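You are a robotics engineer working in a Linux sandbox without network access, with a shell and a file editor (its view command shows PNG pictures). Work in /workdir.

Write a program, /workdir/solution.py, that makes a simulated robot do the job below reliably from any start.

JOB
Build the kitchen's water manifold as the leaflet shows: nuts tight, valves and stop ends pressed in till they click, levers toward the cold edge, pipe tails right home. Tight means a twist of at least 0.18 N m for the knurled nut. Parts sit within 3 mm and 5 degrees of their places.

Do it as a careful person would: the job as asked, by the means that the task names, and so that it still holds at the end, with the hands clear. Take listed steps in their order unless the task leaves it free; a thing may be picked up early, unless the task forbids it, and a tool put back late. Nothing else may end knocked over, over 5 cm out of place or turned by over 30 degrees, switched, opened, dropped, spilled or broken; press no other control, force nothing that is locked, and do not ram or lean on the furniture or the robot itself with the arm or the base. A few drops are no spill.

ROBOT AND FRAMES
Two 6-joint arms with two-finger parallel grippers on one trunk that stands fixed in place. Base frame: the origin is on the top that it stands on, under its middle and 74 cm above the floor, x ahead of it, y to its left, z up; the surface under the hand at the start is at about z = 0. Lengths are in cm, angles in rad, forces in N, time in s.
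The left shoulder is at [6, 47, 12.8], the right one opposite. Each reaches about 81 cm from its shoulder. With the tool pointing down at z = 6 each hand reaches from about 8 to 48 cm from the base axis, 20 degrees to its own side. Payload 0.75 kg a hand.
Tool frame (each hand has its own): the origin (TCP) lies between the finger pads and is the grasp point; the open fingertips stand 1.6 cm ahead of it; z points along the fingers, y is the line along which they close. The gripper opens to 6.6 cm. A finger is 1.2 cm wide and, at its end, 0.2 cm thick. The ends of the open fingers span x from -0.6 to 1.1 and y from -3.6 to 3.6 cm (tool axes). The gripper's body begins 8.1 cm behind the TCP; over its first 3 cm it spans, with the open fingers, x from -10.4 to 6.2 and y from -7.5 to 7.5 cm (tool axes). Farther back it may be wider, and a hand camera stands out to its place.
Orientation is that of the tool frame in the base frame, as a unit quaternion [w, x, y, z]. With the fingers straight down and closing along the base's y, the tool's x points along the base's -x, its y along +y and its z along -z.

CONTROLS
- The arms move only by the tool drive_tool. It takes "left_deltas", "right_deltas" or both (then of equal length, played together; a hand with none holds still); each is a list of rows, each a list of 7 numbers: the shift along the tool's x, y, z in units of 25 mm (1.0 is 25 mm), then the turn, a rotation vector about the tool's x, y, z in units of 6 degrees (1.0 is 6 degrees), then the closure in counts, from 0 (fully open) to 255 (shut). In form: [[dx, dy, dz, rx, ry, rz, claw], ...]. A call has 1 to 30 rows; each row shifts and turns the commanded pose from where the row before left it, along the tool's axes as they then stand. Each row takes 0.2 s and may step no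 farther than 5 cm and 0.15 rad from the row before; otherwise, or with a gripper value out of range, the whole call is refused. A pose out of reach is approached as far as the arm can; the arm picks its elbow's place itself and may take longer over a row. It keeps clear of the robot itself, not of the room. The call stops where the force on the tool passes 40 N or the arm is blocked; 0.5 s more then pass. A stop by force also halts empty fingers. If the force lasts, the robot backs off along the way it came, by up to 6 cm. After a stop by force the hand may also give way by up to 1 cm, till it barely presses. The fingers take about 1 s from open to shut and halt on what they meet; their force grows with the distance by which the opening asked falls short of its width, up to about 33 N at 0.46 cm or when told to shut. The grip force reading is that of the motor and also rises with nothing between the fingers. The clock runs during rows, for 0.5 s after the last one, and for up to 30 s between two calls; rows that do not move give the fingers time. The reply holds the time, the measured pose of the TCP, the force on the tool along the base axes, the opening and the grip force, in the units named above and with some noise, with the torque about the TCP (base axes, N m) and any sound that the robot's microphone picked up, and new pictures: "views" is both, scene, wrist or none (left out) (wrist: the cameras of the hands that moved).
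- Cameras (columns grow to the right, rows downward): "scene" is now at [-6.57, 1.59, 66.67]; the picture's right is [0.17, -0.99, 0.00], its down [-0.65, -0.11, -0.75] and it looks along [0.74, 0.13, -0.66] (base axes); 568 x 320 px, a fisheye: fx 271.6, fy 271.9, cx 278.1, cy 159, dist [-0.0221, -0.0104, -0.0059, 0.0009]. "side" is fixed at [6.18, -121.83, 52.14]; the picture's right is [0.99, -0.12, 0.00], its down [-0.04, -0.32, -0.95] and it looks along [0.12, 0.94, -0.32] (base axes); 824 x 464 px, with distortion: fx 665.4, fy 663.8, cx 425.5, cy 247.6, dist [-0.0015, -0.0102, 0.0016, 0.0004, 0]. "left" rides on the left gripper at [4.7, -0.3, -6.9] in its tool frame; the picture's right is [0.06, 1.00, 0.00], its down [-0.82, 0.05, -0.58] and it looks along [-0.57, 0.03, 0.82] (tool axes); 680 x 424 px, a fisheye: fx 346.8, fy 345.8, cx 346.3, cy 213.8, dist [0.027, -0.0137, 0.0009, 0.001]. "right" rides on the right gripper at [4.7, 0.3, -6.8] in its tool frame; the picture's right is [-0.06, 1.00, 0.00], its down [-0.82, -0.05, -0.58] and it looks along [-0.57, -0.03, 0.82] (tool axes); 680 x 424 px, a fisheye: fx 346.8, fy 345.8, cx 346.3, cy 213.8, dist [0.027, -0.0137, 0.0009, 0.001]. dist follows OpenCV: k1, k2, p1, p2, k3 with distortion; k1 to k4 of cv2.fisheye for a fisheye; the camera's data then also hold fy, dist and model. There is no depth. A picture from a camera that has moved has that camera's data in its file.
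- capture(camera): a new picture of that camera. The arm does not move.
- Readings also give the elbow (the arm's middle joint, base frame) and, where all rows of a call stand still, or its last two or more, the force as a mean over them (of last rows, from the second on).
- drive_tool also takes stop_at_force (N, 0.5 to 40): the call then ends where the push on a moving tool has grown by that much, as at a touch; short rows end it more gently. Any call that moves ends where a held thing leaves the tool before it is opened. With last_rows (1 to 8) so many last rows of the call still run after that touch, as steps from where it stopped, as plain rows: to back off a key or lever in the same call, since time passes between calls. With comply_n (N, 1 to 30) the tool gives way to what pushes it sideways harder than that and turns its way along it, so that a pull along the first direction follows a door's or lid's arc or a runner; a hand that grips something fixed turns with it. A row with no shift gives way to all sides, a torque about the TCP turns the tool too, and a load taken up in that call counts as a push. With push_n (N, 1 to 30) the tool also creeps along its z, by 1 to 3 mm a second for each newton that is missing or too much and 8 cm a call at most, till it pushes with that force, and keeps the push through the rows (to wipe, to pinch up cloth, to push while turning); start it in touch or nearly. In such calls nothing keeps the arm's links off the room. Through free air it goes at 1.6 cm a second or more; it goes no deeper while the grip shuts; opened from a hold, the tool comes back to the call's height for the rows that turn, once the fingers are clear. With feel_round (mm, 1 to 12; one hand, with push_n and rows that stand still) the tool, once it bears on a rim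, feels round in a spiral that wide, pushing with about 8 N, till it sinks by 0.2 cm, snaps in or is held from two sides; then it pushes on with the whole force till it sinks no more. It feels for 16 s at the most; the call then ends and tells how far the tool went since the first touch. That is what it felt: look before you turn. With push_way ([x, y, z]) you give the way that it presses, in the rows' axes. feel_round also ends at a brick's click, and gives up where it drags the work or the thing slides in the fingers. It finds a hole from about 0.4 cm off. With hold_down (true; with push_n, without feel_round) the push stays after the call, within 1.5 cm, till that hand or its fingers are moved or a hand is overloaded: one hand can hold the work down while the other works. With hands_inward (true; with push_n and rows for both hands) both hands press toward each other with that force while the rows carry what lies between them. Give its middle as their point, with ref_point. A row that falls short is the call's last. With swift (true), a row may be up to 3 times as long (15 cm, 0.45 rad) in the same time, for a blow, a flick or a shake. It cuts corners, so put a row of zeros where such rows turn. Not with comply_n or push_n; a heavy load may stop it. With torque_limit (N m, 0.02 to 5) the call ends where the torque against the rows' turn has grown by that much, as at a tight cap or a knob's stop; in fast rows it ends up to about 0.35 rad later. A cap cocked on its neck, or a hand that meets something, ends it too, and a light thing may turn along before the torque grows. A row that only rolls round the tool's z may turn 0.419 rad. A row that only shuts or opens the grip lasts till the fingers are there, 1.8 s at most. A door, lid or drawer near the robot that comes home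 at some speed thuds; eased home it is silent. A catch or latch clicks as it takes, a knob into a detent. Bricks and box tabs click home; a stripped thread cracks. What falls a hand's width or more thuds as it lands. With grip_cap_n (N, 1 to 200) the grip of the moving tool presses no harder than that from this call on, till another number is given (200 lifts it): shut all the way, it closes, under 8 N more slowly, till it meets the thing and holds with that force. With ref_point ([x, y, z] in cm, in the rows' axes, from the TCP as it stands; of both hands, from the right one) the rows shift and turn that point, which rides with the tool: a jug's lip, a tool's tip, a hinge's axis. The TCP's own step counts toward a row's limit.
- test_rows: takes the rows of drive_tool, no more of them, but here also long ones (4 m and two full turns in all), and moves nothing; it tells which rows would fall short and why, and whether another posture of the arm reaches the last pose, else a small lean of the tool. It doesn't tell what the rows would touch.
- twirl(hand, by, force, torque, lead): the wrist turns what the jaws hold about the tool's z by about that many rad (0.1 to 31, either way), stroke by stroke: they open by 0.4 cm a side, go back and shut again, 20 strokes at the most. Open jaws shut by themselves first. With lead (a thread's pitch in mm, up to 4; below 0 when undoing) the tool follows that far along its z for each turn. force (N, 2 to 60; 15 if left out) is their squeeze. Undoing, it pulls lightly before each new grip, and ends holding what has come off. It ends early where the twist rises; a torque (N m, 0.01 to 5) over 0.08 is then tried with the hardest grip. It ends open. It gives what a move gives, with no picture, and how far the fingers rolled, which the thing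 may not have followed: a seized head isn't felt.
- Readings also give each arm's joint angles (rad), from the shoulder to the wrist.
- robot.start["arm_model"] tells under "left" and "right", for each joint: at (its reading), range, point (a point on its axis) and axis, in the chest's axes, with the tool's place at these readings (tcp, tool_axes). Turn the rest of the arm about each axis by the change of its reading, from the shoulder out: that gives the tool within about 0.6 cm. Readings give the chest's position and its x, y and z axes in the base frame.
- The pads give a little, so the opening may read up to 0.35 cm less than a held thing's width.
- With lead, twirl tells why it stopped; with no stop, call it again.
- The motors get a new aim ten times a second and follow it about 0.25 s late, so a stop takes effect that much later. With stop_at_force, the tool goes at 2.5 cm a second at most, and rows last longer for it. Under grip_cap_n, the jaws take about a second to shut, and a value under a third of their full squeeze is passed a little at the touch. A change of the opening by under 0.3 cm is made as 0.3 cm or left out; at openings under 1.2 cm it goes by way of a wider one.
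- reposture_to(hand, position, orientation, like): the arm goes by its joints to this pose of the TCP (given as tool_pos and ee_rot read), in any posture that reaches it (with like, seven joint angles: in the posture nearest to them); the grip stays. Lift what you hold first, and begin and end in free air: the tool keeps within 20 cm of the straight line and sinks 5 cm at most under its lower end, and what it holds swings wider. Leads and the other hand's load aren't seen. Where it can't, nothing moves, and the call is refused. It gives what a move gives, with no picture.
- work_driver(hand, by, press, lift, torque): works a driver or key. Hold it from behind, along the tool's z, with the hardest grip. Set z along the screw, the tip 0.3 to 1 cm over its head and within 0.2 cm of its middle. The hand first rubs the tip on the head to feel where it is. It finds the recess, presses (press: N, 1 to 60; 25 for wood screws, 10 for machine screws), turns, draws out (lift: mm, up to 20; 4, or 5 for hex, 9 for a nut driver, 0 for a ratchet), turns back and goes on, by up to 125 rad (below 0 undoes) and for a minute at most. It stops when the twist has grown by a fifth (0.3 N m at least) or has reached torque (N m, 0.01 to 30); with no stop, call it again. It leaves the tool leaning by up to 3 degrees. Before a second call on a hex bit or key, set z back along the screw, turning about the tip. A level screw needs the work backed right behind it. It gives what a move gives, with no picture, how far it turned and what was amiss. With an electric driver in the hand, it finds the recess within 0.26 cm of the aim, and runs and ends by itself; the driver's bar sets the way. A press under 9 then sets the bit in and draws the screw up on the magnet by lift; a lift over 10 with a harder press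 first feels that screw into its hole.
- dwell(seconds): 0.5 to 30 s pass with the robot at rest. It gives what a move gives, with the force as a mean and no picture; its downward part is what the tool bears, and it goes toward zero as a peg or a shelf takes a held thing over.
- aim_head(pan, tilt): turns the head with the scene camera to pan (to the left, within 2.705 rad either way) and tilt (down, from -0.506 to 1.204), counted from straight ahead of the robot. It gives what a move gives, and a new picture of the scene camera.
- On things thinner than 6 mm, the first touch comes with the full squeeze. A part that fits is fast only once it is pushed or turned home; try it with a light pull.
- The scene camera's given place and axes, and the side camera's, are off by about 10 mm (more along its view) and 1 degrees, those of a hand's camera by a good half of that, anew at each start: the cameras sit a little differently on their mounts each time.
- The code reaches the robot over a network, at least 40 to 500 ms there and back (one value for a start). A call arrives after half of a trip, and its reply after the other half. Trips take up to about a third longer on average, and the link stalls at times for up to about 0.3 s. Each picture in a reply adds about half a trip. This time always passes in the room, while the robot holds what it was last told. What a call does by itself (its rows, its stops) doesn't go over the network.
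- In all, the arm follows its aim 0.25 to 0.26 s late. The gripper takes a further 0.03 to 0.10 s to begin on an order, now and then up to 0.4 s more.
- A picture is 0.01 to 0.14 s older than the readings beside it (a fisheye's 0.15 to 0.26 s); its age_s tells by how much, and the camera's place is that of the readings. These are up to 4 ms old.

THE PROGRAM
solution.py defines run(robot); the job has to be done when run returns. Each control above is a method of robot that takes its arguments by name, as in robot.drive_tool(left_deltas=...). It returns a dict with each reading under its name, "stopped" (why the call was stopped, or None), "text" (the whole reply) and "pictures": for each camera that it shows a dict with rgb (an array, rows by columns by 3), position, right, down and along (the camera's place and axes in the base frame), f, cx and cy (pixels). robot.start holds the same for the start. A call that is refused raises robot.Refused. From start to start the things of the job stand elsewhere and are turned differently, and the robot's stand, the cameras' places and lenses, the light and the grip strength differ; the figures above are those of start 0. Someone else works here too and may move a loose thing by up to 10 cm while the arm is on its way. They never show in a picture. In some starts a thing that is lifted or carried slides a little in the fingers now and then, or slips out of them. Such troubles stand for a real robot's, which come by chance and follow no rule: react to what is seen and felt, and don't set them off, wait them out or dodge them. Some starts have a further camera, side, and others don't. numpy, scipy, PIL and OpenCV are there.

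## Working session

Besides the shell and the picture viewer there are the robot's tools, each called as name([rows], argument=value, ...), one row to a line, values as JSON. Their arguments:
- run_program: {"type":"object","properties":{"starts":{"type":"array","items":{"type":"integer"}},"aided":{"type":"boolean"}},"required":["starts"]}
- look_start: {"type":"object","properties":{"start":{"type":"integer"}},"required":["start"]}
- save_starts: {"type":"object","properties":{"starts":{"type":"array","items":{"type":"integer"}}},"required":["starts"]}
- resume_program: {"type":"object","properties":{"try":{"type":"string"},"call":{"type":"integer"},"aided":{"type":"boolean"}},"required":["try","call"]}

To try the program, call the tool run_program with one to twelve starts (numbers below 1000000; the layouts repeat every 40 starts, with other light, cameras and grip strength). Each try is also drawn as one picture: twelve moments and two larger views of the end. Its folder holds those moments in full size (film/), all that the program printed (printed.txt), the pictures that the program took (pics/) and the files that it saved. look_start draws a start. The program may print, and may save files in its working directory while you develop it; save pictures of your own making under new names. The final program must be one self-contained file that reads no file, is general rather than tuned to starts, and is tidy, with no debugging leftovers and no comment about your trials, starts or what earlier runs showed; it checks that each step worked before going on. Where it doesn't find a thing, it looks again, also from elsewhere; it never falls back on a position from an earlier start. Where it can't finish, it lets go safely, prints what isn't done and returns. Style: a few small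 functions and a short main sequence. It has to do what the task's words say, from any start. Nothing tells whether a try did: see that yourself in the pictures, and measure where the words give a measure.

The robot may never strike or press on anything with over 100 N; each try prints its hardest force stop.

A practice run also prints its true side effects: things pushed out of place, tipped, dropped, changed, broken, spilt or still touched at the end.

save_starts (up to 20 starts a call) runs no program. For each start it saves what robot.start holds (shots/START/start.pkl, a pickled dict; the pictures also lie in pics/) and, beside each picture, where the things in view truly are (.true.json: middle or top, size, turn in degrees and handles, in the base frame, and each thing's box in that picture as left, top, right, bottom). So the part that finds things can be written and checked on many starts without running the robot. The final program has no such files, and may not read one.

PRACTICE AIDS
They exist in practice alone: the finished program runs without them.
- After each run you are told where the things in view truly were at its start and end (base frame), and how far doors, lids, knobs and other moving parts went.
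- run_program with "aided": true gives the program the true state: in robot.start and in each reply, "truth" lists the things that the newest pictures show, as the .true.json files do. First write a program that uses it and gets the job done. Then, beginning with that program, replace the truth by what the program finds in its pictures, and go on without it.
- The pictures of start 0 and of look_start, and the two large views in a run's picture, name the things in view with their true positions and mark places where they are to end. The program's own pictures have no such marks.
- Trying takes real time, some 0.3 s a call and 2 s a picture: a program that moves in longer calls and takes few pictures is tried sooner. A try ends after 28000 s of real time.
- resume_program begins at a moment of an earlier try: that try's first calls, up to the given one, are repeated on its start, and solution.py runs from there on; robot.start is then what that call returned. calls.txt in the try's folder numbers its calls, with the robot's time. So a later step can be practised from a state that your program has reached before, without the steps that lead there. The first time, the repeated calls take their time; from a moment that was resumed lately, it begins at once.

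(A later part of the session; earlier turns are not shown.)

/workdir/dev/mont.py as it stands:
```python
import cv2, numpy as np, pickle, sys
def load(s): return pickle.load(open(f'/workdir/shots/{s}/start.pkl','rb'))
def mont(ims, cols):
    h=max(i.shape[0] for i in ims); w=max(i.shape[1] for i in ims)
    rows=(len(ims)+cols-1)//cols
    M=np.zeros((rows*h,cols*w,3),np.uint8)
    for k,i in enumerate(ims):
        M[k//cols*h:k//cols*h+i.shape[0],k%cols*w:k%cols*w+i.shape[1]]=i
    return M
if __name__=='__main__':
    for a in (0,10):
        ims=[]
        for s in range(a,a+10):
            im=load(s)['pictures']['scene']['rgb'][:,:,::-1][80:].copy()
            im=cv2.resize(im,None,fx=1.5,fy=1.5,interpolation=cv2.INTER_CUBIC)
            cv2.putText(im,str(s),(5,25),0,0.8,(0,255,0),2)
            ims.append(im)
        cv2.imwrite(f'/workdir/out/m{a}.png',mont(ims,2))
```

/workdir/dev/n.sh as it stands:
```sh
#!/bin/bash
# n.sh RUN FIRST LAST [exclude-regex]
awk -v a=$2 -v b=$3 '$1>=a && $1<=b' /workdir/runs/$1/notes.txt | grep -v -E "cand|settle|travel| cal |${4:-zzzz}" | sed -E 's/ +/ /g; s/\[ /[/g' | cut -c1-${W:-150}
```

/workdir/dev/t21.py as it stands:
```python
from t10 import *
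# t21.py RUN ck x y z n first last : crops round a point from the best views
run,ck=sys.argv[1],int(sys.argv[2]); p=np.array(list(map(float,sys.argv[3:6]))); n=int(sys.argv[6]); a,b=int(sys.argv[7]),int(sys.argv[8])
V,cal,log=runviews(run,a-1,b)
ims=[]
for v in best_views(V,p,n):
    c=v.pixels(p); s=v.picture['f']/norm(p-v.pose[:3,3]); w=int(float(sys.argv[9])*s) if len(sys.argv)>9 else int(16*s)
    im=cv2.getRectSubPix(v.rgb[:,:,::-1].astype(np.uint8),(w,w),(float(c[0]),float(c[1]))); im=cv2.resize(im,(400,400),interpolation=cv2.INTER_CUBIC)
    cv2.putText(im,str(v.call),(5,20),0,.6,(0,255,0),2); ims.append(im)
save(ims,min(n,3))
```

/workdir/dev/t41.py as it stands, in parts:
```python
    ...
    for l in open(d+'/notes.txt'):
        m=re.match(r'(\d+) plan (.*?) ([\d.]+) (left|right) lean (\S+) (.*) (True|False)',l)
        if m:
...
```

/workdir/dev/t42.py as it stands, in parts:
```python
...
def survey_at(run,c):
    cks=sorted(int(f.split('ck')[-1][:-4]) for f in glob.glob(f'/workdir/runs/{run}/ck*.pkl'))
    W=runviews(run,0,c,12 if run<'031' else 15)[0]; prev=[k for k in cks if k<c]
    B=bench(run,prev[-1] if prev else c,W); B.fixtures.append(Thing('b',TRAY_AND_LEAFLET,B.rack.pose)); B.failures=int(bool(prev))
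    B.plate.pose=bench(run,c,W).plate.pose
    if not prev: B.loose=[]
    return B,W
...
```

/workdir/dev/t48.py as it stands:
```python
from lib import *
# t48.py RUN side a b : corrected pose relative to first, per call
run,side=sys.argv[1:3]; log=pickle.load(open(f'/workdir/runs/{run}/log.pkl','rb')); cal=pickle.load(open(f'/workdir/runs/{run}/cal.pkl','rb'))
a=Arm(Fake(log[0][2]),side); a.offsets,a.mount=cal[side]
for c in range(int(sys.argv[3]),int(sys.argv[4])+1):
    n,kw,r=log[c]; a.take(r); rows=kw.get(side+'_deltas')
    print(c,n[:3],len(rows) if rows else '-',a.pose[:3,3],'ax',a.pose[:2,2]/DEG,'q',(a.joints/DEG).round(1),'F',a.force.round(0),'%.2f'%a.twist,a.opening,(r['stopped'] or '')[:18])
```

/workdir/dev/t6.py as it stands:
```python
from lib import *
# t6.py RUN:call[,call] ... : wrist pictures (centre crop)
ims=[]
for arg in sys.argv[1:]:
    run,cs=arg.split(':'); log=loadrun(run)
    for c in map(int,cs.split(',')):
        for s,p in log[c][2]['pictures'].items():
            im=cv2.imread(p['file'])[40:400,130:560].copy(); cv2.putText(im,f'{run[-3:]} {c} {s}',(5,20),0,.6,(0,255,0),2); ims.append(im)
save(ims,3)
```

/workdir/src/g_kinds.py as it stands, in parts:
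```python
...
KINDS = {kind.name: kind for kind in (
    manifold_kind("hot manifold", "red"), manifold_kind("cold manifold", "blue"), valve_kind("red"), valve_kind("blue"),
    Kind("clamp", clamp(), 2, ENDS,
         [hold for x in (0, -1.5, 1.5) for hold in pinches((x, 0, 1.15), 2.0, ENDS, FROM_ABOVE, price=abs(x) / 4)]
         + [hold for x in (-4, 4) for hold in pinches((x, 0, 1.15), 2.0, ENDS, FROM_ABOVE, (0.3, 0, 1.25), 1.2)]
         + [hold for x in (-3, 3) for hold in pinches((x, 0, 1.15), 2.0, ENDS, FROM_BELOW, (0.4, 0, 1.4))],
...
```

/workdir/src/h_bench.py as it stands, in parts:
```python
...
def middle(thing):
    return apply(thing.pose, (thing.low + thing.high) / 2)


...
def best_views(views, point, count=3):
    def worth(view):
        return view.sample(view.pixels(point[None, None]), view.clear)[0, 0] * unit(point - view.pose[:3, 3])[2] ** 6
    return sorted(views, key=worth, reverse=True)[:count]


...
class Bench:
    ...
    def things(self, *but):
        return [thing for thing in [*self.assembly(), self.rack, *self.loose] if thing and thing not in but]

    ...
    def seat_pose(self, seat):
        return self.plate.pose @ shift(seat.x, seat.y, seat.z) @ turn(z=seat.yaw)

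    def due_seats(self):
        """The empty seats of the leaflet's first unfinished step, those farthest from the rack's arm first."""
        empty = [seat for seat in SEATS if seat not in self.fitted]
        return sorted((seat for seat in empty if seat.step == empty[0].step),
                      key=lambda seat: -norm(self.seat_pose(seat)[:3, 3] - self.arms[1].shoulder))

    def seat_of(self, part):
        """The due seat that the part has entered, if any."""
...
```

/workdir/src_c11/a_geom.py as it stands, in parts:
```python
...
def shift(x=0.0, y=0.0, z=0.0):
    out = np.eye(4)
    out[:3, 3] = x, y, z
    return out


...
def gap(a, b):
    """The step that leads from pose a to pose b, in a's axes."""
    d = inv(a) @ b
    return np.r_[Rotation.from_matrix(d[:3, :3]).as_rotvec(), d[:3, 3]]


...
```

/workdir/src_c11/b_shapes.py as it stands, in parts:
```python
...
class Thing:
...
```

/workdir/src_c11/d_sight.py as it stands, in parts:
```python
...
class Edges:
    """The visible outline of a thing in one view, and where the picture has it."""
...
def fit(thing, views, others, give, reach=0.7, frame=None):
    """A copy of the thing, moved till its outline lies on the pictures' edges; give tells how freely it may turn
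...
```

```bash
cd /workdir; W=130 dev/n.sh 032_start226 466 520 "lever|mouth"; W=130 dev/n.sh 032_start226 925 948 "lever|mouth"
```

```text
466 held 0.75 224 [-0.07 -0.19 0.24 -0.09 -0.02 0.27]
466 locate plate 0.6 245 [0.37 0.12 0.75 0.1 0.08 -0.1 ] [0.1 0.06]
471 lower 0.0 [0.22 0.11 0.2 -0.02 0. 1.78] [7.8 20.8 0.8] 
472 lower 0.0 [0.43 0.17 0.05 -0.04 0.02 1.66] [7.4 18.5 3.8] 
473 lower 0.0 [0.46 0.26 0.2 -0.05 0.03 1.65] [6.8 18.7 3.7] 
474 lower 0.0 [0.63 0.54 0.1 -0.04 0.04 1.65] [6.7 15.8 4.8] 
475 lower 0.0 [0.61 0.65 0.12 -0.04 0.04 1.65] [6.1 14.4 6.2] 
476 lower 0.0 [0.93 0.94 0.16 -0.09 0.11 1.66] [2. 6.3 2.5] 
477 lower 8.0 [0.43 0.44 0.26 0.04 -0.01 1.1 ] [2.6 4.4 6.2] 
478 lower 8.0 [0.32 0.25 -0.02 0.04 0.02 0.96] [-3.8 -11.2 4.5] 
479 lower 8.0 [0.33 0.22 0.08 0.04 0.01 0.84] [2.7 10.7 14.4] 
480 lower 8.0 [0.32 0.23 0.08 0.04 0. 0.83] [3.4 9.5 14.9] 
481 held 0.65 202 [0.12 1.22 -0.58 -0.02 0.01 0.37]
482 poke 19.0 [-0.14 -0.12 0.66] [-2.9 -10.2 13.4] False held
483 poke 22.0 [-0.19 -0.17 0.64] [-3.3 -10. 16.3] False held
484 poke 25.0 [-0.2 -0.19 0.6 ] [3.4 7.7 24.3] False held
485 poke 28.0 [-0.25 -0.22 0.39] [7.1 16.5 26.9] False held
486 poke 31.0 [-0.26 -0.23 0.37] [-0.1 -5.6 21.4] False held
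487 poke 34.0 [-0.26 -0.23 0.35] [2. 2.5 27.1] False held
488 poke 37.0 [-0.25 -0.26 0.33] [0.7 -5.2 24. ] False held
489 STOP stopped in row 2 (right hand): the force on the tool passed its limit [36.38 10.11 9.64]
489 MISHAP the right arm met something
489 checkpoint 6 t=1057 cpu=121
494 plan red valve 1.6 right lean 31.19 [36.93 10.47 4.23] False
496 held 0.64 206 [-1.57 -10.48 0.52 -0.22 -0.04 0.27]
496 MISHAP the red valve has slid in the fingers
496 checkpoint 6 t=1065 cpu=123
500 plan red valve 0.92 right lean 20.77 [37.52 5.71 4.23] False
502 held 0.61 214 [-0.23 0.05 0.15 -0.01 -0.01 -0.02]
502 locate plate 0.64 264 [0.06 0.16 1.2 -0.04 -0.31 0.04] [-0.1 -0.2]
504 held 0.67 216 [-0.11 -0.17 0.02 0.04 0.01 -0.05]
504 locate plate 0.6 417 [0.19 0.06 -0.9 -0.01 -0.13 0.1 ] [-0.01 -0.12]
509 lower 0.0 [0.29 -0.13 -0.17 0.02 0.09 1.15] [1.3 4.1 3.7] snap
510 lower 0.0 [0.53 -0. -0.08 -0.01 0.18 0.67] [2.6 5.3 7. ] snap
511 lower 0.0 [0.84 0.16 -0.12 -0.05 0.23 0.4 ] [3.1 9.3 14.4] snap
512 lower 8.0 [0.85 0.15 -0.12 -0.04 0.24 0.4 ] [-0.9 -3.1 9.2] snap
513 lower 12.0 [0.74 0.14 -0.12 -0.04 0.23 0.4 ] [1.9 3.9 13.3] snap
517 locate plate 0.72 377 [-0.05 -0.01 0.23 0.03 -0.03 0.07] [0.02 -0.02]
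517 RESULT red valve -2.4 4.0 0.73 111 [-0.29 -0.34 -0.43 0.04 -0.07 0.51]
517 cold edge 1 [0. -0.25 0. ] 0.25
520 locate plate 0.72 616 [-0.02 0.14 -0.09 -0.02 0.03 0.01] [-0.02 0.02]
520 RESULT red valve -2.4 4.0 0.73 115 [-0.24 -0.49 -0.14 0.06 -0.08 0.55]
520 checkpoint 7 t=1100 cpu=132
520 plan blue valve 1.22 right lean 16.08 [28.58 9.47 4.33] False
925 lower 0.0 [0.22 0.02 -0.34 0.06 0. 0.58] [8.5 15.3 3.9] 
926 lower 0.0 [0.73 -0.1 -0.41 0.07 0.08 0.59] [6.7 13.1 5.7] 
927 lower 0.0 [0.89 -0.09 -0.41 0.08 0.09 0.59] [6.6 10.1 6.4] 
928 lower 0.0 [1.3 -0.18 -0.29 0.1 0.13 0.57] [6.1 11.4 10. ] 
929 held 0.75 78 [-0.32 0.53 0.55 -0.01 0.03 -0.03]
930 poke 19.0 [-0.08 -0.23 0.31] [-2.3 -6.6 16.1] False held
931 poke 22.0 [-0.11 -0.23 0.27] [-0.3 0. 19.6] False held
932 poke 25.0 [-0.14 -0.28 0.17] [0.5 3.8 22.5] False held
933 poke 28.0 [-0.24 -0.39 -0.58] [-2.6 -4. 19. ] False held
934 poke 31.0 [-0.27 -0.43 -0.6 ] [-3.8 -7.7 22.5] False held
935 poke 34.0 [-0.28 -0.46 -0.64] [2.3 2.8 29.1] False held
936 poke 37.0 [-0.34 -0.55 -0.69] [-3.4 -5.6 25.9] False held
937 STOP stopped in row 2 (right hand): the force on the tool passed its limit [36.7 5.21 12.43]
937 MISHAP the right arm met something
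937 checkpoint 15 t=1781 cpu=248
942 plan pipe 0.93 right lean 23.69 [37.24 5.84 8.2 ] False
944 held 0.81 122 [-0.11 -7.49 0.17 -0.24 -0.03 -0.69]
944 MISHAP the pipe has slid in the fingers
944 checkpoint 15 t=1789 cpu=248
948 plan pipe 0.87 right lean 16.18 [28.64 9.46 8.18] False
```

```bash
cd /workdir/dev; timeout 100 python t48.py 032_start226 right 478 492;  timeout 100 python t48.py 032_start226 right 930 938; timeout 100 python - <<'E'
from lib import *
log=pickle.load(open('/workdir/runs/032_start226/log.pkl','rb'))
for c,(n,k,r) in enumerate(log):
    h=[l for l in r['text'].splitlines() if l.startswith('heard')]
    if h: print(c,h,end='; ')
E
```

```text
478 dri 2 [36.67 10.35 10.34] ax [24.15 16.  ] q [ 68.1  48.4  43.6 -21.1  62.   34.1] F [ -4. -11.   4.] -0.06 2.44 
479 dri 2 [36.65 10.35 10.22] ax [24.13 16.02] q [ 68.1  48.5  43.6 -21.1  62.   34. ] F [ 3. 11. 14.] -0.05 2.44 
480 dri 2 [36.65 10.35 10.21] ax [24.13 16.02] q [ 68.1  48.5  43.6 -21.1  61.9  34. ] F [ 3. 10. 15.] -0.02 2.44 
481 dri 2 [36.65 10.35 10.21] ax [24.13 16.02] q [ 68.1  48.4  43.7 -21.1  61.9  34. ] F [ 3. 10. 15.] -0.06 2.44 
482 dri 2 [36.57 10.28 10.15] ax [24.   15.74] q [ 68.2  48.5  43.7 -21.1  62.2  34.1] F [ -3. -10.  13.] -0.03 2.44 
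483 dri 2 [36.53 10.23 10.12] ax [23.88 15.52] q [ 68.2  48.6  43.5 -21.   62.6  34.2] F [ -3. -10.  16.] -0.03 2.44 
484 dri 2 [36.51 10.21 10.08] ax [23.78 15.5 ] q [ 68.2  48.6  43.5 -20.9  62.6  34.3] F [ 3.  8. 24.] -0.04 2.44 
485 dri 2 [36.47 10.18  9.87] ax [23.67 15.52] q [ 68.2  48.6  43.9 -20.9  62.3  34.4] F [ 7. 16. 27.] -0.02 2.44 
486 dri 2 [36.46 10.17  9.85] ax [23.58 15.42] q [ 68.2  48.6  43.8 -20.8  62.4  34.4] F [-0. -6. 21.] -0.10 2.44 
487 dri 2 [36.46 10.17  9.84] ax [23.6 15.4] q [ 68.1  48.6  43.8 -20.7  62.4  34.4] F [ 2.  2. 27.] -0.10 2.44 
488 dri 2 [36.46 10.15  9.82] ax [23.49 15.36] q [ 68.1  48.6  43.8 -20.7  62.5  34.4] F [ 1. -5. 24.] -0.10 2.46 
489 dri 2 [36.38 10.11  9.64] ax [23.24 15.14] q [ 68.1  48.7  43.8 -20.5  62.7  34.4] F [-1. -6. -4.] -0.05 2.44 stopped in row 2 (
490 rep - [36.39 10.12  9.64] ax [23.21 15.24] q [ 68.1  48.7  43.8 -20.5  62.7  34.4] F [-2. -7. -4.] -0.02 2.44 
491 dri - [36.39 10.12  9.64] ax [23.25 15.14] q [ 68.1  48.7  43.7 -20.5  62.8  34.4] F [-3. -6. -4.] -0.05 2.44 
492 rep - [36.4  10.12  9.64] ax [23.21 15.24] q [ 68.1  48.7  43.8 -20.5  62.7  34.4] F [-2. -2.  6.] -0.03 2.44 
930 dri 2 [36.97  5.48 13.4 ] ax [13.68 18.35] q [61.8 37.8 54.9 -6.3 63.   5.6] F [-2. -7. 16.] -0.07 1.36 
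931 dri 2 [36.94  5.48 13.37] ax [13.58 18.31] q [61.8 37.8 54.9 -6.2 63.   5.5] F [-0.  0. 20.] 0.01 1.36 
932 dri 2 [36.91  5.43 13.27] ax [13.53 18.14] q [61.8 37.9 55.  -6.2 63.   5.5] F [ 0.  4. 22.] -0.02 1.36 
933 dri 2 [36.8   5.32 12.52] ax [13.09 17.33] q [61.8 38.4 55.2 -6.2 63.3  5.5] F [-3. -4. 19.] -0.07 1.36 
934 dri 2 [36.78  5.28 12.5 ] ax [12.95 17.14] q [61.8 38.4 55.2 -6.2 63.5  5.5] F [-4. -8. 22.] -0.04 1.36 
935 dri 2 [36.77  5.25 12.46] ax [12.95 17.14] q [61.8 38.4 55.2 -6.2 63.5  5.5] F [ 2.  3. 29.] -0.09 1.36 
936 dri 2 [36.71  5.16 12.41] ax [12.69 16.9 ] q [61.8 38.5 55.2 -6.1 63.8  5.4] F [-3. -6. 26.] -0.08 1.36 
937 dri 2 [36.7   5.21 12.43] ax [12.78 17.03] q [61.8 38.5 55.1 -6.2 63.8  5.6] F [-3. -6. -3.] -0.01 1.36 stopped in row 2 (
938 rep - [36.7   5.22 12.45] ax [12.78 17.02] q [61.8 38.5 55.1 -6.1 63.8  5.6] F [-3. -6. -3.] 0.02 1.36 
489 ['heard: snap']; 496 ['heard: pop']; 548 ['heard: snap']; 590 ['heard: snap']; 625 ['heard: snap']; 684 ['heard: snap']; 748 ['heard: snap']; 838 ['heard: snap']; 870 ['heard: snap']; 
```

```bash
cd /workdir; W=110 dev/n.sh 032_start226 948 972 "lever|mouth|checkp"; W=110 dev/n.sh 032_start226 1053 1109 "lever|checkp" ; W=110 dev/n.sh 032_start226 1145 1175 "lever|checkp"
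```

```text
948 plan pipe 0.87 right lean 16.18 [28.64 9.46 8.18] False
950 held 0.81 124 [0.27 -0.18 -0.3 0.02 0.04 -0.05]
950 locate plate 0.53 604 [-0.39 -0.1 -0.78 -0.11 -0.07 -0.05] [-0.1 -0.06]
952 held 0.82 124 [-0.04 -0.25 0.24 0.05 -0.02 -0.07]
952 locate plate 0.5 705 [-0.5 -0.07 0.02 -0. 0.01 -0. ] [-0. 0.01]
954 lower 0.0 [-0.14 0.1 0. -0.08 -0.05 2.23] [8.1 21.8 4.3] 
955 lower 0.0 [0.19 0.08 -0.01 -0.05 -0.02 1.81] [7.9 20.6 3.3] 
956 lower 0.0 [0.6 -0.01 -0.06 -0.01 0.04 1.76] [7.7 20.8 4.5] 
957 lower 0.0 [0.6 -0.01 -0.08 -0.02 0.06 1.52] [7.3 18.4 3.4] 
958 lower 0.0 [0.43 -0. -0.03 -0.01 0.05 1.1 ] [7. 19. 3.5] 
959 lower 0.0 [0.42 -0. -0.09 0.02 0.03 0.62] [7.4 20.1 3.2] 
960 lower 0.0 [0.43 0. -0.12 0.03 0.05 0.26] [6.8 17.2 2.4] 
961 lower 0.0 [0.5 -0.13 0.15 0.05 0.08 -0.02] [6.7 17.7 4.3] 
962 lower 0.0 [0.68 -0.15 0.2 0.06 0.1 -0.03] [6.2 17.3 4.7] 
963 lower 0.0 [0.83 -0.16 0.29 0.07 0.13 -0.04] [6.4 18. 5.9] 
964 lower 0.0 [1.32 -0.36 0.21 0.09 0.15 -0.04] [6.1 17. 7.4] 
965 held 0.9 85 [0.06 -0.51 -0.01 0.01 0.02 -0.04]
966 poke 19.0 [0.05 -0.06 -0.11] [-0.4 -1.2 18.7] False held
967 poke 22.0 [0.03 -0.12 -0.25] [-2.6 -9.7 14.5] False held
968 poke 25.0 [0.01 -0.14 -0.34] [-3.2 -8.6 19.1] False held
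969 poke 28.0 [0. -0.15 -0.35] [2. 4.6 26.8] False held
970 poke 31.0 [0.01 -0.15 -0.37] [4.7 9.3 31.5] False held
971 STOP stopped in row 2 (right hand): the force on the tool passed its limit [28.5 9.16 12.11]
971 MISHAP the right arm met something
1053 locate plate 0.57 476 [0.24 -0.03 1.39 -0.2 0.29 -0.09] [-0.1 0.23]
1053 RESULT pipe -2.4 4.0 0.84 58 [0.49 0.49 0. 0.09 -0.06 0.11]
1053 plan pipe 1.94 right lean 23.84 [28.6 9.53 8.2 ] False
1056 spot pipe 0.89 57 [-0.76 -0.22 0.07 0.01 -0.22 -0.03]
1060 gripped 1.36 [0.27 -0.46 0.12 -0.16 0.01 0.1 ] [0.1 -0.51 0.08 -0.1 0. 0.25]
1064 held 0.82 124 [0.13 0.03 -0.41 -0.07 -0.07 -0.1 ]
1064 locate plate 0.53 421 [-0.06 0.41 -0.52 -0. -0.18 -0.02] [-0.02 -0.09]
1064 mouth 0.0 0 [0. 0. 0.]
1064 mouth 0.33 41 [0.01 0.38 0. ]
1066 held 0.71 122 [0.3 0.82 -0.47 0.04 0.03 -0.04]
1066 locate plate 0.45 597 [-0.05 0.37 0.04 0. -0.04 -0.05] [-0. -0.03]
1066 mouth 0.0 0 [0. -0. 0.]
1066 mouth 0.17 73 [0.07 -0.06 -0. ]
1080 lower 0.0 [-0.35 -0.13 -0.52 -0.13 -0.2 2.83] [8.8 11.4 6.1] 
1081 lower 0.0 [-0.47 -0.23 -0.55 -0.17 -0.23 2.58] [8.2 9.9 6.1] 
1082 lower 0.0 [-0.56 -0.36 -0.75 -0.21 -0.26 2.27] [9. 10.2 7.1] 
1083 lower 0.0 [-0.47 -0.6 -0.7 -0.25 -0.27 2.19] [7. 3.7 5.9] 
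1084 lower 0.0 [-1.08 -0.91 -0.78 -0.17 -0.42 2.2 ] [8.4 5.7 10.2] 
1087 held 0.55 124 [0.27 4.93 -0.49 0.09 -0.04 -0.18]
1087 locate plate 0.48 549 [0.05 0.3 -1.25 -0.08 -0.09 -0.07] [-0.07 -0.07]
1087 mouth 0.0 0 [0. 0. 0.]
1087 mouth 0.59 69 [-0.19 0.29 0. ]
1101 lower 0.0 [-0.55 -0.15 -0.43 -0.04 -0.14 2.91] [7.6 5.8 3.9] 
1102 lower 0.0 [-0.94 -0.45 -0.4 -0.01 -0.24 2.58] [9.7 6.2 7.6] 
1103 lower 0.0 [-0.8 -0.38 -0.58 -0.01 -0.21 2.39] [8.3 3.3 7.8] 
1104 lower 0.0 [-0.79 -0.35 -0.49 -0.02 -0.21 2.36] [5. -3.7 6.2] 
1105 lower 0.0 [-1.03 -0.61 -0.68 -0.01 -0.31 2.22] [4.3 -9.7 8.8] 
1106 lower 0.0 [-1.03 -0.61 -0.68 -0.01 -0.32 2.23] [2.9 -11.7 7.9] 
1109 held 0.69 115 [-0.33 15.53 1.03 -0.02 0.04 -0.02]
1109 MISHAP the pipe has slid in the fingers
1145 locate plate 0.66 310 [-0.03 0.07 -0.77 -0.03 0.09 -0.07] [-0.02 0.02]
1145 RESULT pipe 2.4 4.0 0.79 61 [0.35 0.34 0.09 0.1 0.35 -0.14]
1145 plan pipe 1.97 right lean 23.87 [28.58 9.49 8.27] False
1149 spot pipe 0.88 60 [0.61 -0.65 -3.9 0.06 0.09 -0.03]
1156 gripped 1.36 [0.03 -0.25 -0.16 -0.1 -0. 0.04] [-0.05 -0.17 -0.14 -0.12 0.02 0.11]
1159 held 0.77 123 [0.39 0.94 -0.79 0.02 -0.07 -0.09]
1159 locate plate 0.59 454 [-0.19 0.33 -0.09 -0.07 0.03 -0.1 ] [-0.05 0.01]
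1159 mouth 0.0 0 [0. 0. 0.]
1159 mouth 0.43 51 [-0.04 0.33 0. ]
1161 held 0.65 122 [0.63 3.23 -1.22 0.06 0.01 -0.03]
1161 locate plate 0.54 605 [-0.19 0.38 0.47 -0.01 0.08 -0.09] [-0. 0.06]
1161 mouth 0.0 0 [0. 0. 0.]
1161 mouth 0.15 67 [-0.06 0.11 0. ]
1174 MISHAP the right arm does not get to its place
```

```bash
cd /workdir/dev; timeout 100 python t6.py 032_start226:950,1064,1066,1087,1159,1161; timeout 100 python t48.py 032_start226 right 1064 1072
```

```text
1064 dri 1 [28.89  9.61 20.34] ax [ 9.58 21.7 ] q [69.7 38.9 39.9 -4.  75.7 -2.3] F [ -6. -19.  -5.] -0.01 1.36 
1065 dri 2 [28.87  9.22 18.48] ax [ 9.38 22.31] q [69.4 36.1 48.6 -3.5 69.3 -1.9] F [ 7. 16.  5.] 0.10 1.36 
1066 dri 5 [29.12  9.08 16.77] ax [ 9.6  22.49] q [69.1 35.5 53.  -3.6 65.3 -1.8] F [ 8. 13.  5.] 0.05 1.36 
1067 dri 1 [29.19  9.09 16.65] ax [ 9.55 22.76] q [69.  35.1 54.  -3.3 64.2 -1.5] F [ 8. 13.  4.] 0.14 1.36 
1068 rep - [29.    9.32 16.34] ax [10.22 22.06] q [69.6 36.  53.  -4.6 65.  -2.8] F [ -1. -20.  -1.] 0.01 1.36 
1069 rep - [29.03  9.27 16.23] ax [ 9.54 22.44] q [69.3 35.8 53.6 -3.6 64.4 -2.2] F [10. 14.  3.] 0.20 1.36 
1070 rep - [29.05  9.18 16.18] ax [ 9.38 22.99] q [69.1 35.2 54.8 -3.1 63.3 -1.9] F [ 8. 13.  5.] 0.16 1.36 
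1071 rep - [28.8   9.36 16.4 ] ax [ 9.91 22.1 ] q [69.7 36.  52.8 -4.3 65.2 -2.6] F [  0. -20.   0.] 0.03 1.36 
1072 rep - [28.88  9.33 16.21] ax [ 9.5  22.51] q [69.4 35.8 53.6 -3.6 64.4 -1.9] F [10. 14.  5.] 0.19 1.36 
```

View /workdir/out/a.png

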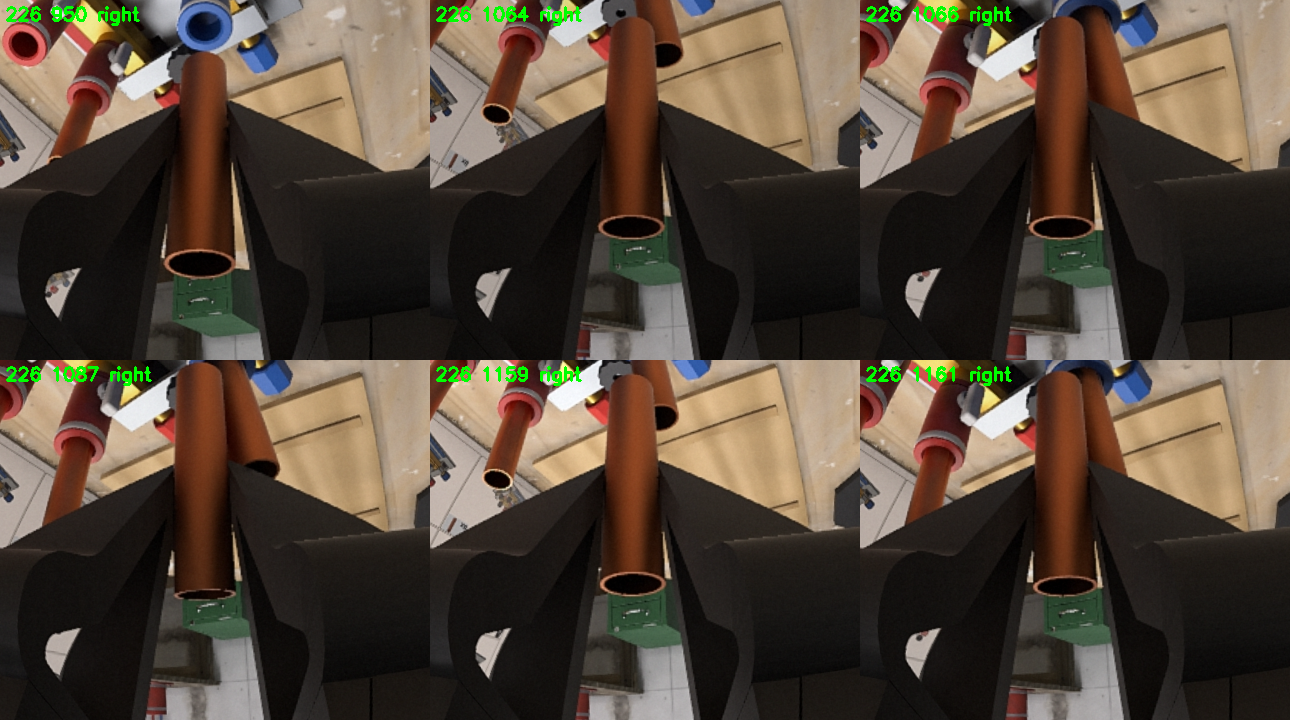

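```bash
cd /workdir/dev; export OMP_NUM_THREADS=1; cat t10.py | head -20; cat > t62.py <<'E'
from t42 import *
run,c=sys.argv[1],int(sys.argv[2]); B,W=survey_at(run,c); former,B.loose=B.loose,[]
seated=[Thing(seat.name,KINDS[seat.name].solids,shift(z=h)@B.seat_pose(seat)) for seat in B.due_seats() for h in (0,)]
for g in [t for t in former if B.seat_of(t)]+seated:
    for n in 3,5:
        V=best_views(W,middle(g),n); t=fit(g,V,B.things(),(0.06,0.06,0.3,1,1,0.4),0.67+g.high[0]/30,shift(*middle(g)))
        print(g.name,middle(g),n,[v.call for v in V],'%.2f'%t.support,t.seen,sum(len(Edges(v,t,[]).points) for v in V),gap(g.pose,t.pose)/U,B.seat_of(t) is not None)
E
timeout 300 python t62.py 032_start226 1017; timeout 200 python t21.py 032_start226 1017 28.6 9.5 12 6 975 1017 14
```

```text
from lib import *
import lib,time
rng=np.random.default_rng(0)
def bench(run,ck,V):
    d=pickle.load(open(f'/workdir/runs/{run}/ck{ck}.pkl','rb'))
    B=Bench([V[0].arm,V[-1].arm]); B.plate=Thing('plate',plate(),d['plate']); B.rack=Thing('rack',rack(),d['rack'])
    B.loose=[Thing(n,KINDS[n].solids,p) for n,p in d['loose']]; B.fitted={SEATS[k]:Thing(n,KINDS[n].solids,p) for k,(n,p) in d['fitted'].items()}
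    return B
def test(B,v):
    p=apply(v.tool,(0,0,9)); 
    for part in sorted(B.loose,key=lambda t:norm(middle(t)-p))[:(5 if v.arm.side=='right' else 1)]:
        give=(0.02, 0.02, 0.2, 0.6, 0.6, 0.12); O=B.things(part)
        t0=time.time(); f=fit(part,[v],O,give); a=agreement(f,v,O); dt=time.time()-t0
        bad=[]
        for k in range(25):
            d=rng.uniform(.8,5); an=rng.uniform(0,6.28)
            g=fit(part.at(shift(d*np.cos(an),d*np.sin(an))@part.pose@turn(z=rng.normal()*.3)),[v],O,give)
            if norm(g.pose[:3,3]-f.pose[:3,3])>.25: bad.append((g.support,agreement(g,v,O),norm(g.pose[:3,3]-f.pose[:3,3])))
        bad=np.array(bad); k=np.argsort(-bad[:,0]*bad[:,1])[:3]
        print(v.call,part.name,'%.2f %.2f %.2fs'%(f.support,a,dt),'bad',bad[k].round(2).tolist())
pipe [28.58  9.26 11.45] 3 [993, 1010, 991] 0.67 130 168 [-1.14  1.47 -7.96 -0.48 -0.19  0.71] False
pipe [28.58  9.26 11.45] 5 [993, 1010, 991, 1008, 988] 0.65 178 238 [ 2.26 -0.19 -2.1  -0.1   0.13  0.41] True
pipe [37.32  5.88 11.73] 3 [993, 991, 1008] 0.21 93 132 [-0.83 -1.88  0.18  0.03 -0.11  0.19] True
pipe [37.32  5.88 11.73] 5 [993, 991, 1008, 1006, 988] 0.18 127 199 [ 1.01 -1.5  -0.15  0.04  0.24  0.12] True
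pipe [28.77  9.62 11.79] 3 [993, 1010, 991] 0.76 130 168 [-1.25 -0.14 -4.46  0.39 -0.72  0.37] False
pipe [28.77  9.62 11.79] 5 [993, 1010, 991, 1008, 988] 0.67 180 240 [ 1.73  2.14 -3.71  0.21 -0.25  0.17] True
pipe [37.93  1.12 11.73] 3 [993, 1008, 1006] 0.16 89 127 [-0.27 -1.18  0.5  -0.08 -0.28 -0.08] True
pipe [37.93  1.12 11.73] 5 [993, 1008, 1006, 991, 988] 0.17 145 198 [ 1.01  1.51  1.23 -0.37 -0.12  0.14] True
pipe [29.39  4.85 11.8 ] 3 [993, 1010, 991] 0.24 114 155 [ 0.81 -2.35 -2.3   0.52 -0.   -0.12] True
pipe [29.39  4.85 11.8 ] 5 [993, 1010, 991, 1008, 1006] 0.25 170 234 [ 2.61 -2.31  2.26  0.52  0.16 -0.04] True
pipe [30.    0.09 11.8 ] 3 [1008, 991, 1006] 0.22 91 129 [-0.49 -0.35  0.97 -0.18  0.25 -0.1 ] True
pipe [30.    0.09 11.8 ] 5 [1008, 991, 1006, 1004, 988] 0.33 149 192 [-1.68  1.   -5.51 -0.87  0.13  0.16] False
```

View /workdir/out/a.png

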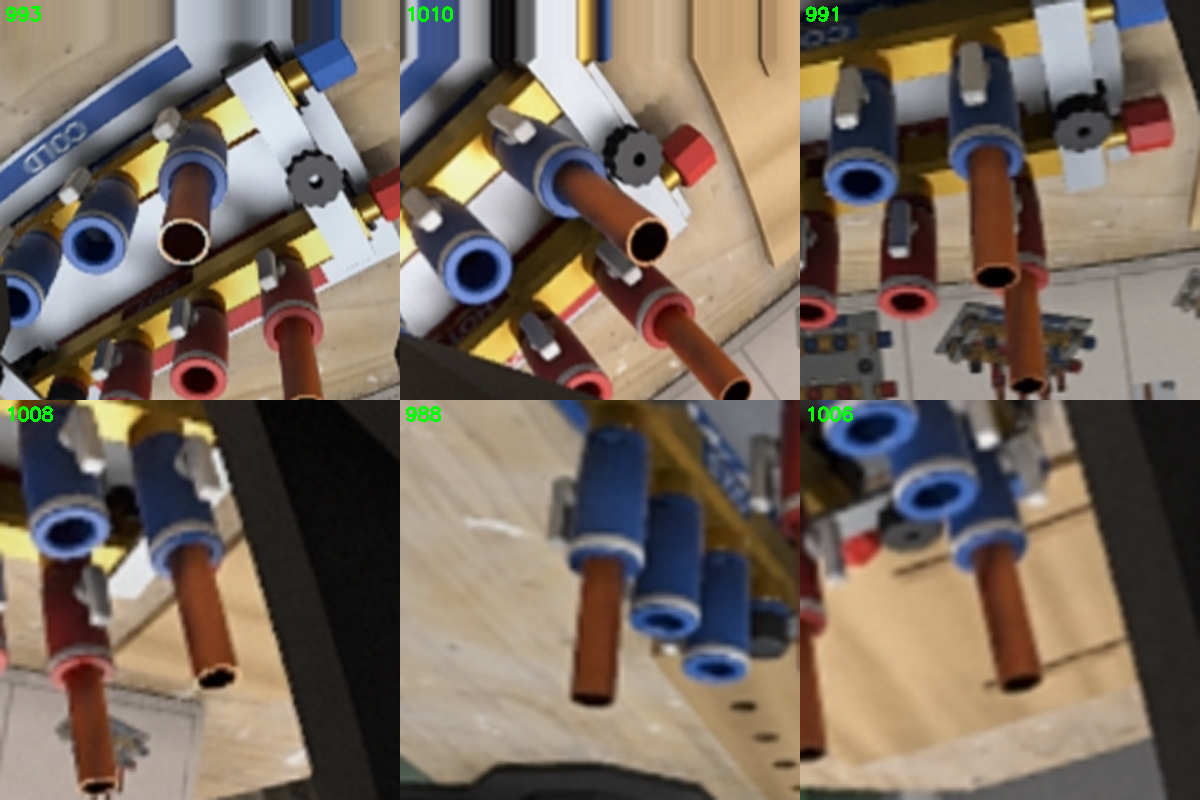

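```bash
cd /workdir; cp -r src src_c12; cat > solution.py <<'E'
def run(robot):
    print(robot.start["left_tool_pos"], robot.start["left_ee_rot"], robot.start["left_opening"])
    r = robot.drive_tool(left_deltas=[[0, 0, 0, 0, 0, 1.28, 255]] + [[0, 0, 0, 0, 0, 1.22, 255]] * 29, torque_limit=0.15, views="wrist")
    print(r["stopped"], r["left_tool_pos"], r["left_opening"], [l for l in r["text"].splitlines() if "heard" in l])
E
python - <<'E'
import pickle
log=pickle.load(open('/workdir/runs/032_start228/log.pkl','rb')); r=log[400][2]; print(r["left_tool_pos"], r["left_ee_rot"], r["left_opening"])
E
```

```text
[29.91, -7.82, 7.16] [0.016, 0.727, -0.682, 0.07] 2.32
```

resume_program(try="032_start228", call=400)

```text
start 228: the program ran to its end; ended at 1010 s after 1 calls; force stops 1, the hardest at 40 N; side effects: wm nut1 is still touched; picture: runs/033_start228/film.png
truly, at the start (base frame, cm): manifold wall plate middle [31.5, 3.0, 2.7], turned -98.0 degrees; hot manifold middle [32.2, 34.3, 3.4], turned -90.0 degrees; cold manifold middle [25.4, 34.3, 3.4], turned -90.0 degrees; pipe tail middle [31.5, -32.9, 4.3], turned 180.0 degrees; pipe tail middle [31.5, -38.3, 4.3], turned 180.0 degrees; pipe tail middle [37.9, -16.7, 4.3], turned 180.0 degrees; pipe tail middle [37.9, -22.1, 4.3], turned 180.0 degrees; pipe tail middle [37.9, -27.5, 4.3], turned 180.0 degrees; pipe tail middle [37.9, -32.9, 4.3], turned 180.0 degrees; bridge clamp middle [38.9, 45.4, 1.1], turned 78.0 degrees; bridge clamp middle [45.9, 39.7, 1.5], turned 70.0 degrees; red stem valve middle [24.5, -16.7, 4.2], turned -90.0 degrees; red stem valve middle [24.5, -22.1, 4.2], turned -90.0 degrees; red stem valve middle [24.5, -27.5, 4.2], turned -90.0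 degrees; stop end middle [25.1, -32.9, 2.7], turned 180.0 degrees; blue stem valve middle [19.7, -45.3, 1.1], turned -151.0 degrees
truly, at the end (base frame, cm): manifold wall plate middle [31.5, 3.0, 2.7], turned -98.0 degrees; hot manifold middle [35.6, 4.0, 3.6], turned -98.0 degrees; cold manifold middle [27.7, 5.2, 3.6], turned -98.0 degrees; pipe tail middle [31.5, -32.9, 4.3], turned 180.0 degrees; pipe tail middle [31.5, -38.3, 4.3], turned 180.0 degrees; pipe tail middle [37.9, -16.7, 4.3], turned 180.0 degrees; pipe tail middle [37.9, -22.1, 4.3], turned 180.0 degrees; pipe tail middle [37.9, -27.5, 4.3], turned 180.0 degrees; pipe tail middle [37.9, -32.9, 4.3], turned 180.0 degrees; bridge clamp middle [30.0, -7.8, 3.8], turned -8.0 degrees; bridge clamp middle [32.9, 13.6, 3.8], turned -8.0 degrees; red stem valve middle [24.5, -16.7, 4.2], turned -90.0 degrees; red stem valve middle [24.5, -22.1, 4.2], turned -90.0 degrees; red stem valve middle [24.5, -27.5, 4.2], turned -90.0 degrees; stop end middle [25.1, -32.9, 2.7], turned 180.0 degrees; blue stem valve middle [19.7, -45.3, 1.1], turned -151.0 degrees
[29.91, -7.8, 7.16] [0.016, 0.727, -0.682, 0.07] 2.32
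None [29.78, -7.92, 7.48] 2.32 []
```

```bash
cd /workdir; cat > solution.py <<'E'
def run(robot):
    def go(rows, tag, **k):
        r = robot.drive_tool(left_deltas=rows, views="none", **k)
        print(tag, r["stopped"], r["left_tool_pos"], r["left_force"], r["left_opening"], [l for l in r["text"].splitlines() if "heard" in l])
    for k in range(5):
        go([[0, 0, -0.3, 0, 0, 0, 255]] * 3, "up")
        go([[0, 0, 0.3, 0, 0, 0, 255]] * 3, "down")
        go([[0, 0, 0, 0, 0, 1.0, 255]] * (2 + 2 * k), "turn")
E
```

```text
(no output)
```

resume_program(try="032_start228", call=400)

```text
start 228: the program ran to its end; ended at 1027 s after 15 calls; force stops 0; side effects: wm nut1 is still touched; picture: runs/034_start228/film.png
truly, at the start (base frame, cm): manifold wall plate middle [31.5, 3.0, 2.7], turned -98.0 degrees; hot manifold middle [32.2, 34.3, 3.4], turned -90.0 degrees; cold manifold middle [25.4, 34.3, 3.4], turned -90.0 degrees; pipe tail middle [31.5, -32.9, 4.3], turned 180.0 degrees; pipe tail middle [31.5, -38.3, 4.3], turned 180.0 degrees; pipe tail middle [37.9, -16.7, 4.3], turned 180.0 degrees; pipe tail middle [37.9, -22.1, 4.3], turned 180.0 degrees; pipe tail middle [37.9, -27.5, 4.3], turned 180.0 degrees; pipe tail middle [37.9, -32.9, 4.3], turned 180.0 degrees; bridge clamp middle [38.9, 45.4, 1.1], turned 78.0 degrees; bridge clamp middle [45.9, 39.7, 1.5], turned 70.0 degrees; red stem valve middle [24.5, -16.7, 4.2], turned -90.0 degrees; red stem valve middle [24.5, -22.1, 4.2], turned -90.0 degrees; red stem valve middle [24.5, -27.5, 4.2], turned -90.0 degrees; stop end middle [25.1, -32.9, 2.7], turned 180.0 degrees; blue stem valve middle [19.7, -45.3, 1.1], turned -151.0 degrees
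truly, at the end (base frame, cm): manifold wall plate middle [31.5, 3.0, 2.7], turned -98.0 degrees; hot manifold middle [35.6, 4.0, 3.6], turned -98.0 degrees; cold manifold middle [27.7, 5.2, 3.6], turned -98.0 degrees; pipe tail middle [31.5, -32.9, 4.3], turned 180.0 degrees; pipe tail middle [31.5, -38.3, 4.3], turned 180.0 degrees; pipe tail middle [37.9, -16.7, 4.3], turned 180.0 degrees; pipe tail middle [37.9, -22.1, 4.3], turned 180.0 degrees; pipe tail middle [37.9, -27.5, 4.3], turned 180.0 degrees; pipe tail middle [37.9, -32.9, 4.3], turned 180.0 degrees; bridge clamp middle [30.0, -7.8, 3.8], turned -8.0 degrees; bridge clamp middle [32.9, 13.6, 3.8], turned -8.0 degrees; red stem valve middle [24.5, -16.7, 4.2], turned -90.0 degrees; red stem valve middle [24.5, -22.1, 4.2], turned -90.0 degrees; red stem valve middle [24.5, -27.5, 4.2], turned -90.0 degrees; stop end middle [25.1, -32.9, 2.7], turned 180.0 degrees; blue stem valve middle [19.7, -45.3, 1.1], turned -151.0 degrees
up None [29.74, -7.57, 8.68] [-0.7, 0.6, -5.0] 2.32 []
down None [29.84, -7.9, 7.84] [6.8, -16.9, 1.9] 2.32 []
turn None [29.85, -7.92, 7.95] [-3.5, 10.4, -4.8] 2.32 []
up None [29.58, -7.58, 8.91] [0.9, 1.5, -6.3] 2.32 []
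down None [29.73, -8.0, 8.12] [6.0, -15.0, 2.6] 2.32 []
turn None [29.72, -8.0, 8.13] [3.9, -9.5, 0.2] 2.32 []
up None [29.59, -7.64, 8.97] [-1.0, 3.3, -5.8] 2.32 []
down None [29.79, -8.18, 8.72] [3.4, -10.7, 3.8] 2.32 []
turn None [29.7, -7.97, 8.08] [0.7, -0.9, -1.1] 2.32 []
up None [29.57, -7.6, 8.99] [-0.1, 2.4, -5.3] 2.32 []
down None [29.72, -8.02, 8.28] [4.2, -13.1, 2.7] 2.32 []
turn None [29.72, -8.08, 8.39] [-1.9, 5.4, -1.7] 2.32 []
up None [29.53, -7.66, 9.27] [-2.0, 4.5, -5.4] 2.32 []
down None [29.75, -8.2, 8.9] [3.4, -8.2, 3.8] 2.32 []
turn None [29.69, -7.95, 7.98] [-4.1, 10.1, -4.1] 2.32 []
```

```bash
cd /workdir; grep -B1 -H "slipped out" runs/02[78]_*/notes.txt runs/03[012]_*/notes.txt | grep -v "^--" | sed -E 's/ +/ /g; s/runs.//; s/.notes.txt//; s/stopped in //; s/the held thing left the tool; the comma//' | cut -c1-110; echo; cat runs/03[12]_*/notes.txt | grep MISHAP | cut -d' ' -f3- | sed -E 's/(red|blue) //; s/(left|right) //' | sort | uniq -c | sort -rn | head -30
```

```text
028_start105-451 STOP row 1 (left hand): nded pose is now the measured one [15.91 3.89 7.24]
028_start105:451 MISHAP the nut slipped out of the fingers
028_start105-510 stroke [ 0.01 -0.51 0.26 0.35 0.03 -0.19] -0.25 2.16 True 0.02
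028_start105:522 MISHAP the nut slipped out of the fingers
028_start114-727 STOP row 1 (left hand): nded pose is now the measured one [42.01 -1.48 9.36]
028_start114:727 MISHAP the nut slipped out of the fingers
028_start88-946 STOP row 4 (right hand): nded pose is now the measured one [ 21.89 -38.9 4.5 ]
028_start88:946 MISHAP the blue valve slipped out of the fingers
030_start125-199 STOP row 10 (left hand):  [38.77 18.46 8.61]
030_start125:199 MISHAP the clamp slipped out of the fingers
030_start127-664 STOP row 3 (right hand):  [19.25 -3.25 4.56]
030_start127:664 MISHAP the red valve slipped out of the fingers
030_start128-321 STOP row 5 (left hand): n [38.18 24.98 4.9 ]
030_start128:321 MISHAP the nut slipped out of the fingers
030_start131-220 STOP row 5 (left hand): n [48.63 39.41 4.83]
030_start131:220 MISHAP the clamp slipped out of the fingers
031_start176-116 STOP row 6 (left hand): n [31.43 28.02 11.94]
031_start176:116 MISHAP the hot manifold slipped out of the fingers
031_start182-506 lower 0.0 [-0.18 0.33 -0.05 -0.1 -0.13 1.03] [7. 9.8 2.5] 
031_start182:507 MISHAP the nut slipped out of the fingers
032_start233-679 STOP row 5 (right hand):  [ 31.65 -16.9 9.01]
032_start233:679 MISHAP the blue valve slipped out of the fingers
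032_start238-77 STOP row 6 (left hand): n [32.09 32.47 12.06]
032_start238:77 MISHAP the hot manifold slipped out of the fingers

     15 no valve is to be had
     12 the valve is not in its seat
     10 the valve has slid in the fingers
     10 the arm met something
      7 the fingers missed the nut
      6 the plate is not where it was
      6 the arm does not get to its place
      5 the valve does not go in
      5 the nut is out of reach
      5 the nut has slid in the fingers
      5 the fingers missed the stop end
      4 the pipe has slid in the fingers
      4 no nut is to be had
      3 the arm does not reach its place
      2 the hot manifold slipped out of the fingers
      2 the fingers missed the valve
      2 the fingers missed the clamp
      2 the clamp has slid in the fingers
      1 the valve slipped out of the fingers
      1 the valve is not where it was
      1 the valve is not home
      1 the stop end has slid in the fingers
      1 the pipe does not go in
      1 the nut slipped out of the fingers
      1 the nut is not where it was
      1 the fingers do not come round the nut
      1 the cold manifold has slid in the fingers
```

```bash
cd /workdir; for r in 232 235 236 237 238 239; do echo == $r; grep -B3 "MISHAP" <(grep -v -E "cand|travel|checkp|lever|mouth" runs/032_start$r/notes.txt) | sed -E 's/ +/ /g' | cut -c1-135; done
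```

```text
== 232
517 spot blue valve 0.81 103 [ 0.79 0.9 -0.01 -0.16 0.05 0.03]
519 settle [-0.02 -0.1 -0.03] [-0.16 -0.13 0.18 0.23 -0.1 0.05] [0. 0. 0. 0. 0. 0.]
522 gripped 2.95 [ 0.12 -2.24 0.27 -0.23 -0.29 -1.03] [ 0.56 -2.42 0.44 -0.3 -0.6 -1.01]
523 MISHAP the fingers missed the blue valve
== 235
204 lower 0.0 [-0.06 -0.08 -0.31 -0.03 -0.12 1.16] [-0.6 0. 17.8] 
205 lower 8.0 [-0.06 -0.08 -0.32 -0.02 -0.11 1.15] [ 0.4 3. 12.2] 
208 held 0.86 135 [-0.08 -5.42 0.01 0.06 -0.02 -0.08]
208 MISHAP the clamp has slid in the fingers
--
237 lower 8.0 [ 0.02 0.1 -0.28 -0.06 0.01 0.91] [-1.3 4.6 6.5] 
238 lower 8.0 [ 0.04 0.26 -0.27 -0.08 0.02 0.89] [-1.1 3.8 10.5] 
241 held 0.75 146 [ 0.11 -16.25 -0.19 0.25 -0.01 -0.28]
241 MISHAP the clamp has slid in the fingers
== 236
958 settle [0.12 0.22 0.86] [-0.13 0.92 0.27 0.11 0.01 0.15] [ 0.09 -0.4 0.16 0.14 -0.23 -0.18]
961 settle [0.33 0.04 0.83] [ 0.27 0.8 0.27 -0. 0.13 0.5 ] [ 0.01 0.52 0.32 0.21 -0.23 -0.09]
964 settle [0.16 0.14 0.82] [-0.02 0.75 0.61 0.11 -0.39 -0.3 ] [ 0.17 1.32 0.48 0.2 -0.15 0.21]
967 MISHAP the right arm does not get to its place
== 237
158 settle [-0.02 0.09 -0.07] [ 0.08 -0.26 0.15 0.19 -0.09 -0.19] [-0.19 0.14 -0.15 -0.03 -0.02 0. ]
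161 STOP stopped in row 1 (left hand): the force on the tool passed its limit a [34.21 51.16 2.47]
161 gripped 2.88 [ 0.02 -0.16 0.06 -0.05 -0.06 -0.21] [ 0.03 -0.16 -0.1 -0.02 -0.09 -0.23]
162 MISHAP the fingers missed the clamp
--
972 settle [0.55 0.33 1.31] [ 0.13 1.31 0.81 -0.35 0.18 -0.47] [-0.13 -0.06 -0.17 -0.07 0.14 0. ]
975 settle [0.35 0.52 1.24] [-0.1 1.14 0.69 -0.8 0.07 -0.47] [-0.06 1.25 0.32 -0.28 0.25 -0.28]
978 STOP stopped (right hand): the force on the tool passed its limit at 40 N ( [ 33.2 -22.13 9.63]
978 MISHAP the right arm met something
== 238
72 settle [ 0.08 -0.03 0. ] [ 0.08 -0.06 0.01 -0.08 0.14 0.12] [ 0.05 0.06 0.01 0. -0.26 -0.03]
74 gripped 2.57 [-0.58 -0.08 -0.06 0.14 0.33 -0.07] [-0.26 -0.07 -0.15 0.13 0.23 0.1 ]
77 STOP stopped in row 6 (left hand): the held thing left the tool; the comman [32.09 32.47 12.06]
77 MISHAP the hot manifold slipped out of the fingers
--
769 held 0.87 48 [-0.08 -0.16 -0.13 -0.06 0.05 -0.03]
769 locate plate 0.73 585 [-0.03 0.15 -0.29 0.03 -0.02 -0.02] [ 0.02 -0.02]
771 held 0.63 47 [ 0.06 -11.06 -0. 0.2 0.03 -0.17]
771 MISHAP the stop end has slid in the fingers
== 239
301 settle [-0.02 0.15 -0.05] [ 0.13 -0.01 -0.11 0.13 -0.08 0.16] [0. 0. 0. 0. 0. 0.]
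304 settle [-0.04 0.02 -0.07] [-0.1 0.11 -0.28 0.13 0.33 0.05] [ 0.08 -0.01 -0.07 0. -0.05 0.1 ]
306 gripped 0.0 [-0.06 0.09 -0.14 0.03 0.01 -0.02] [-0.08 -0.02 -0.14 0.12 0.03 0.19]
307 MISHAP the fingers missed the nut
--
610 settle [ 0.04 0.02 -0.05] [ 0.07 -0.03 -0.03 -0.09 0.25 0.3 ] [-0.03 -0.03 -0.09 -0.06 -0.23 0.04]
612 gripped 2.5 [-0.05 -0.19 -0.17 0.04 0.1 0.05] [ 0.1 -0.25 0.08 0.09 0.04 0.15]
615 held 0.63 242 [-0.99 4.92 -0.04 0.07 -0.08 -0.11]
615 MISHAP the blue valve has slid in the fingers
```

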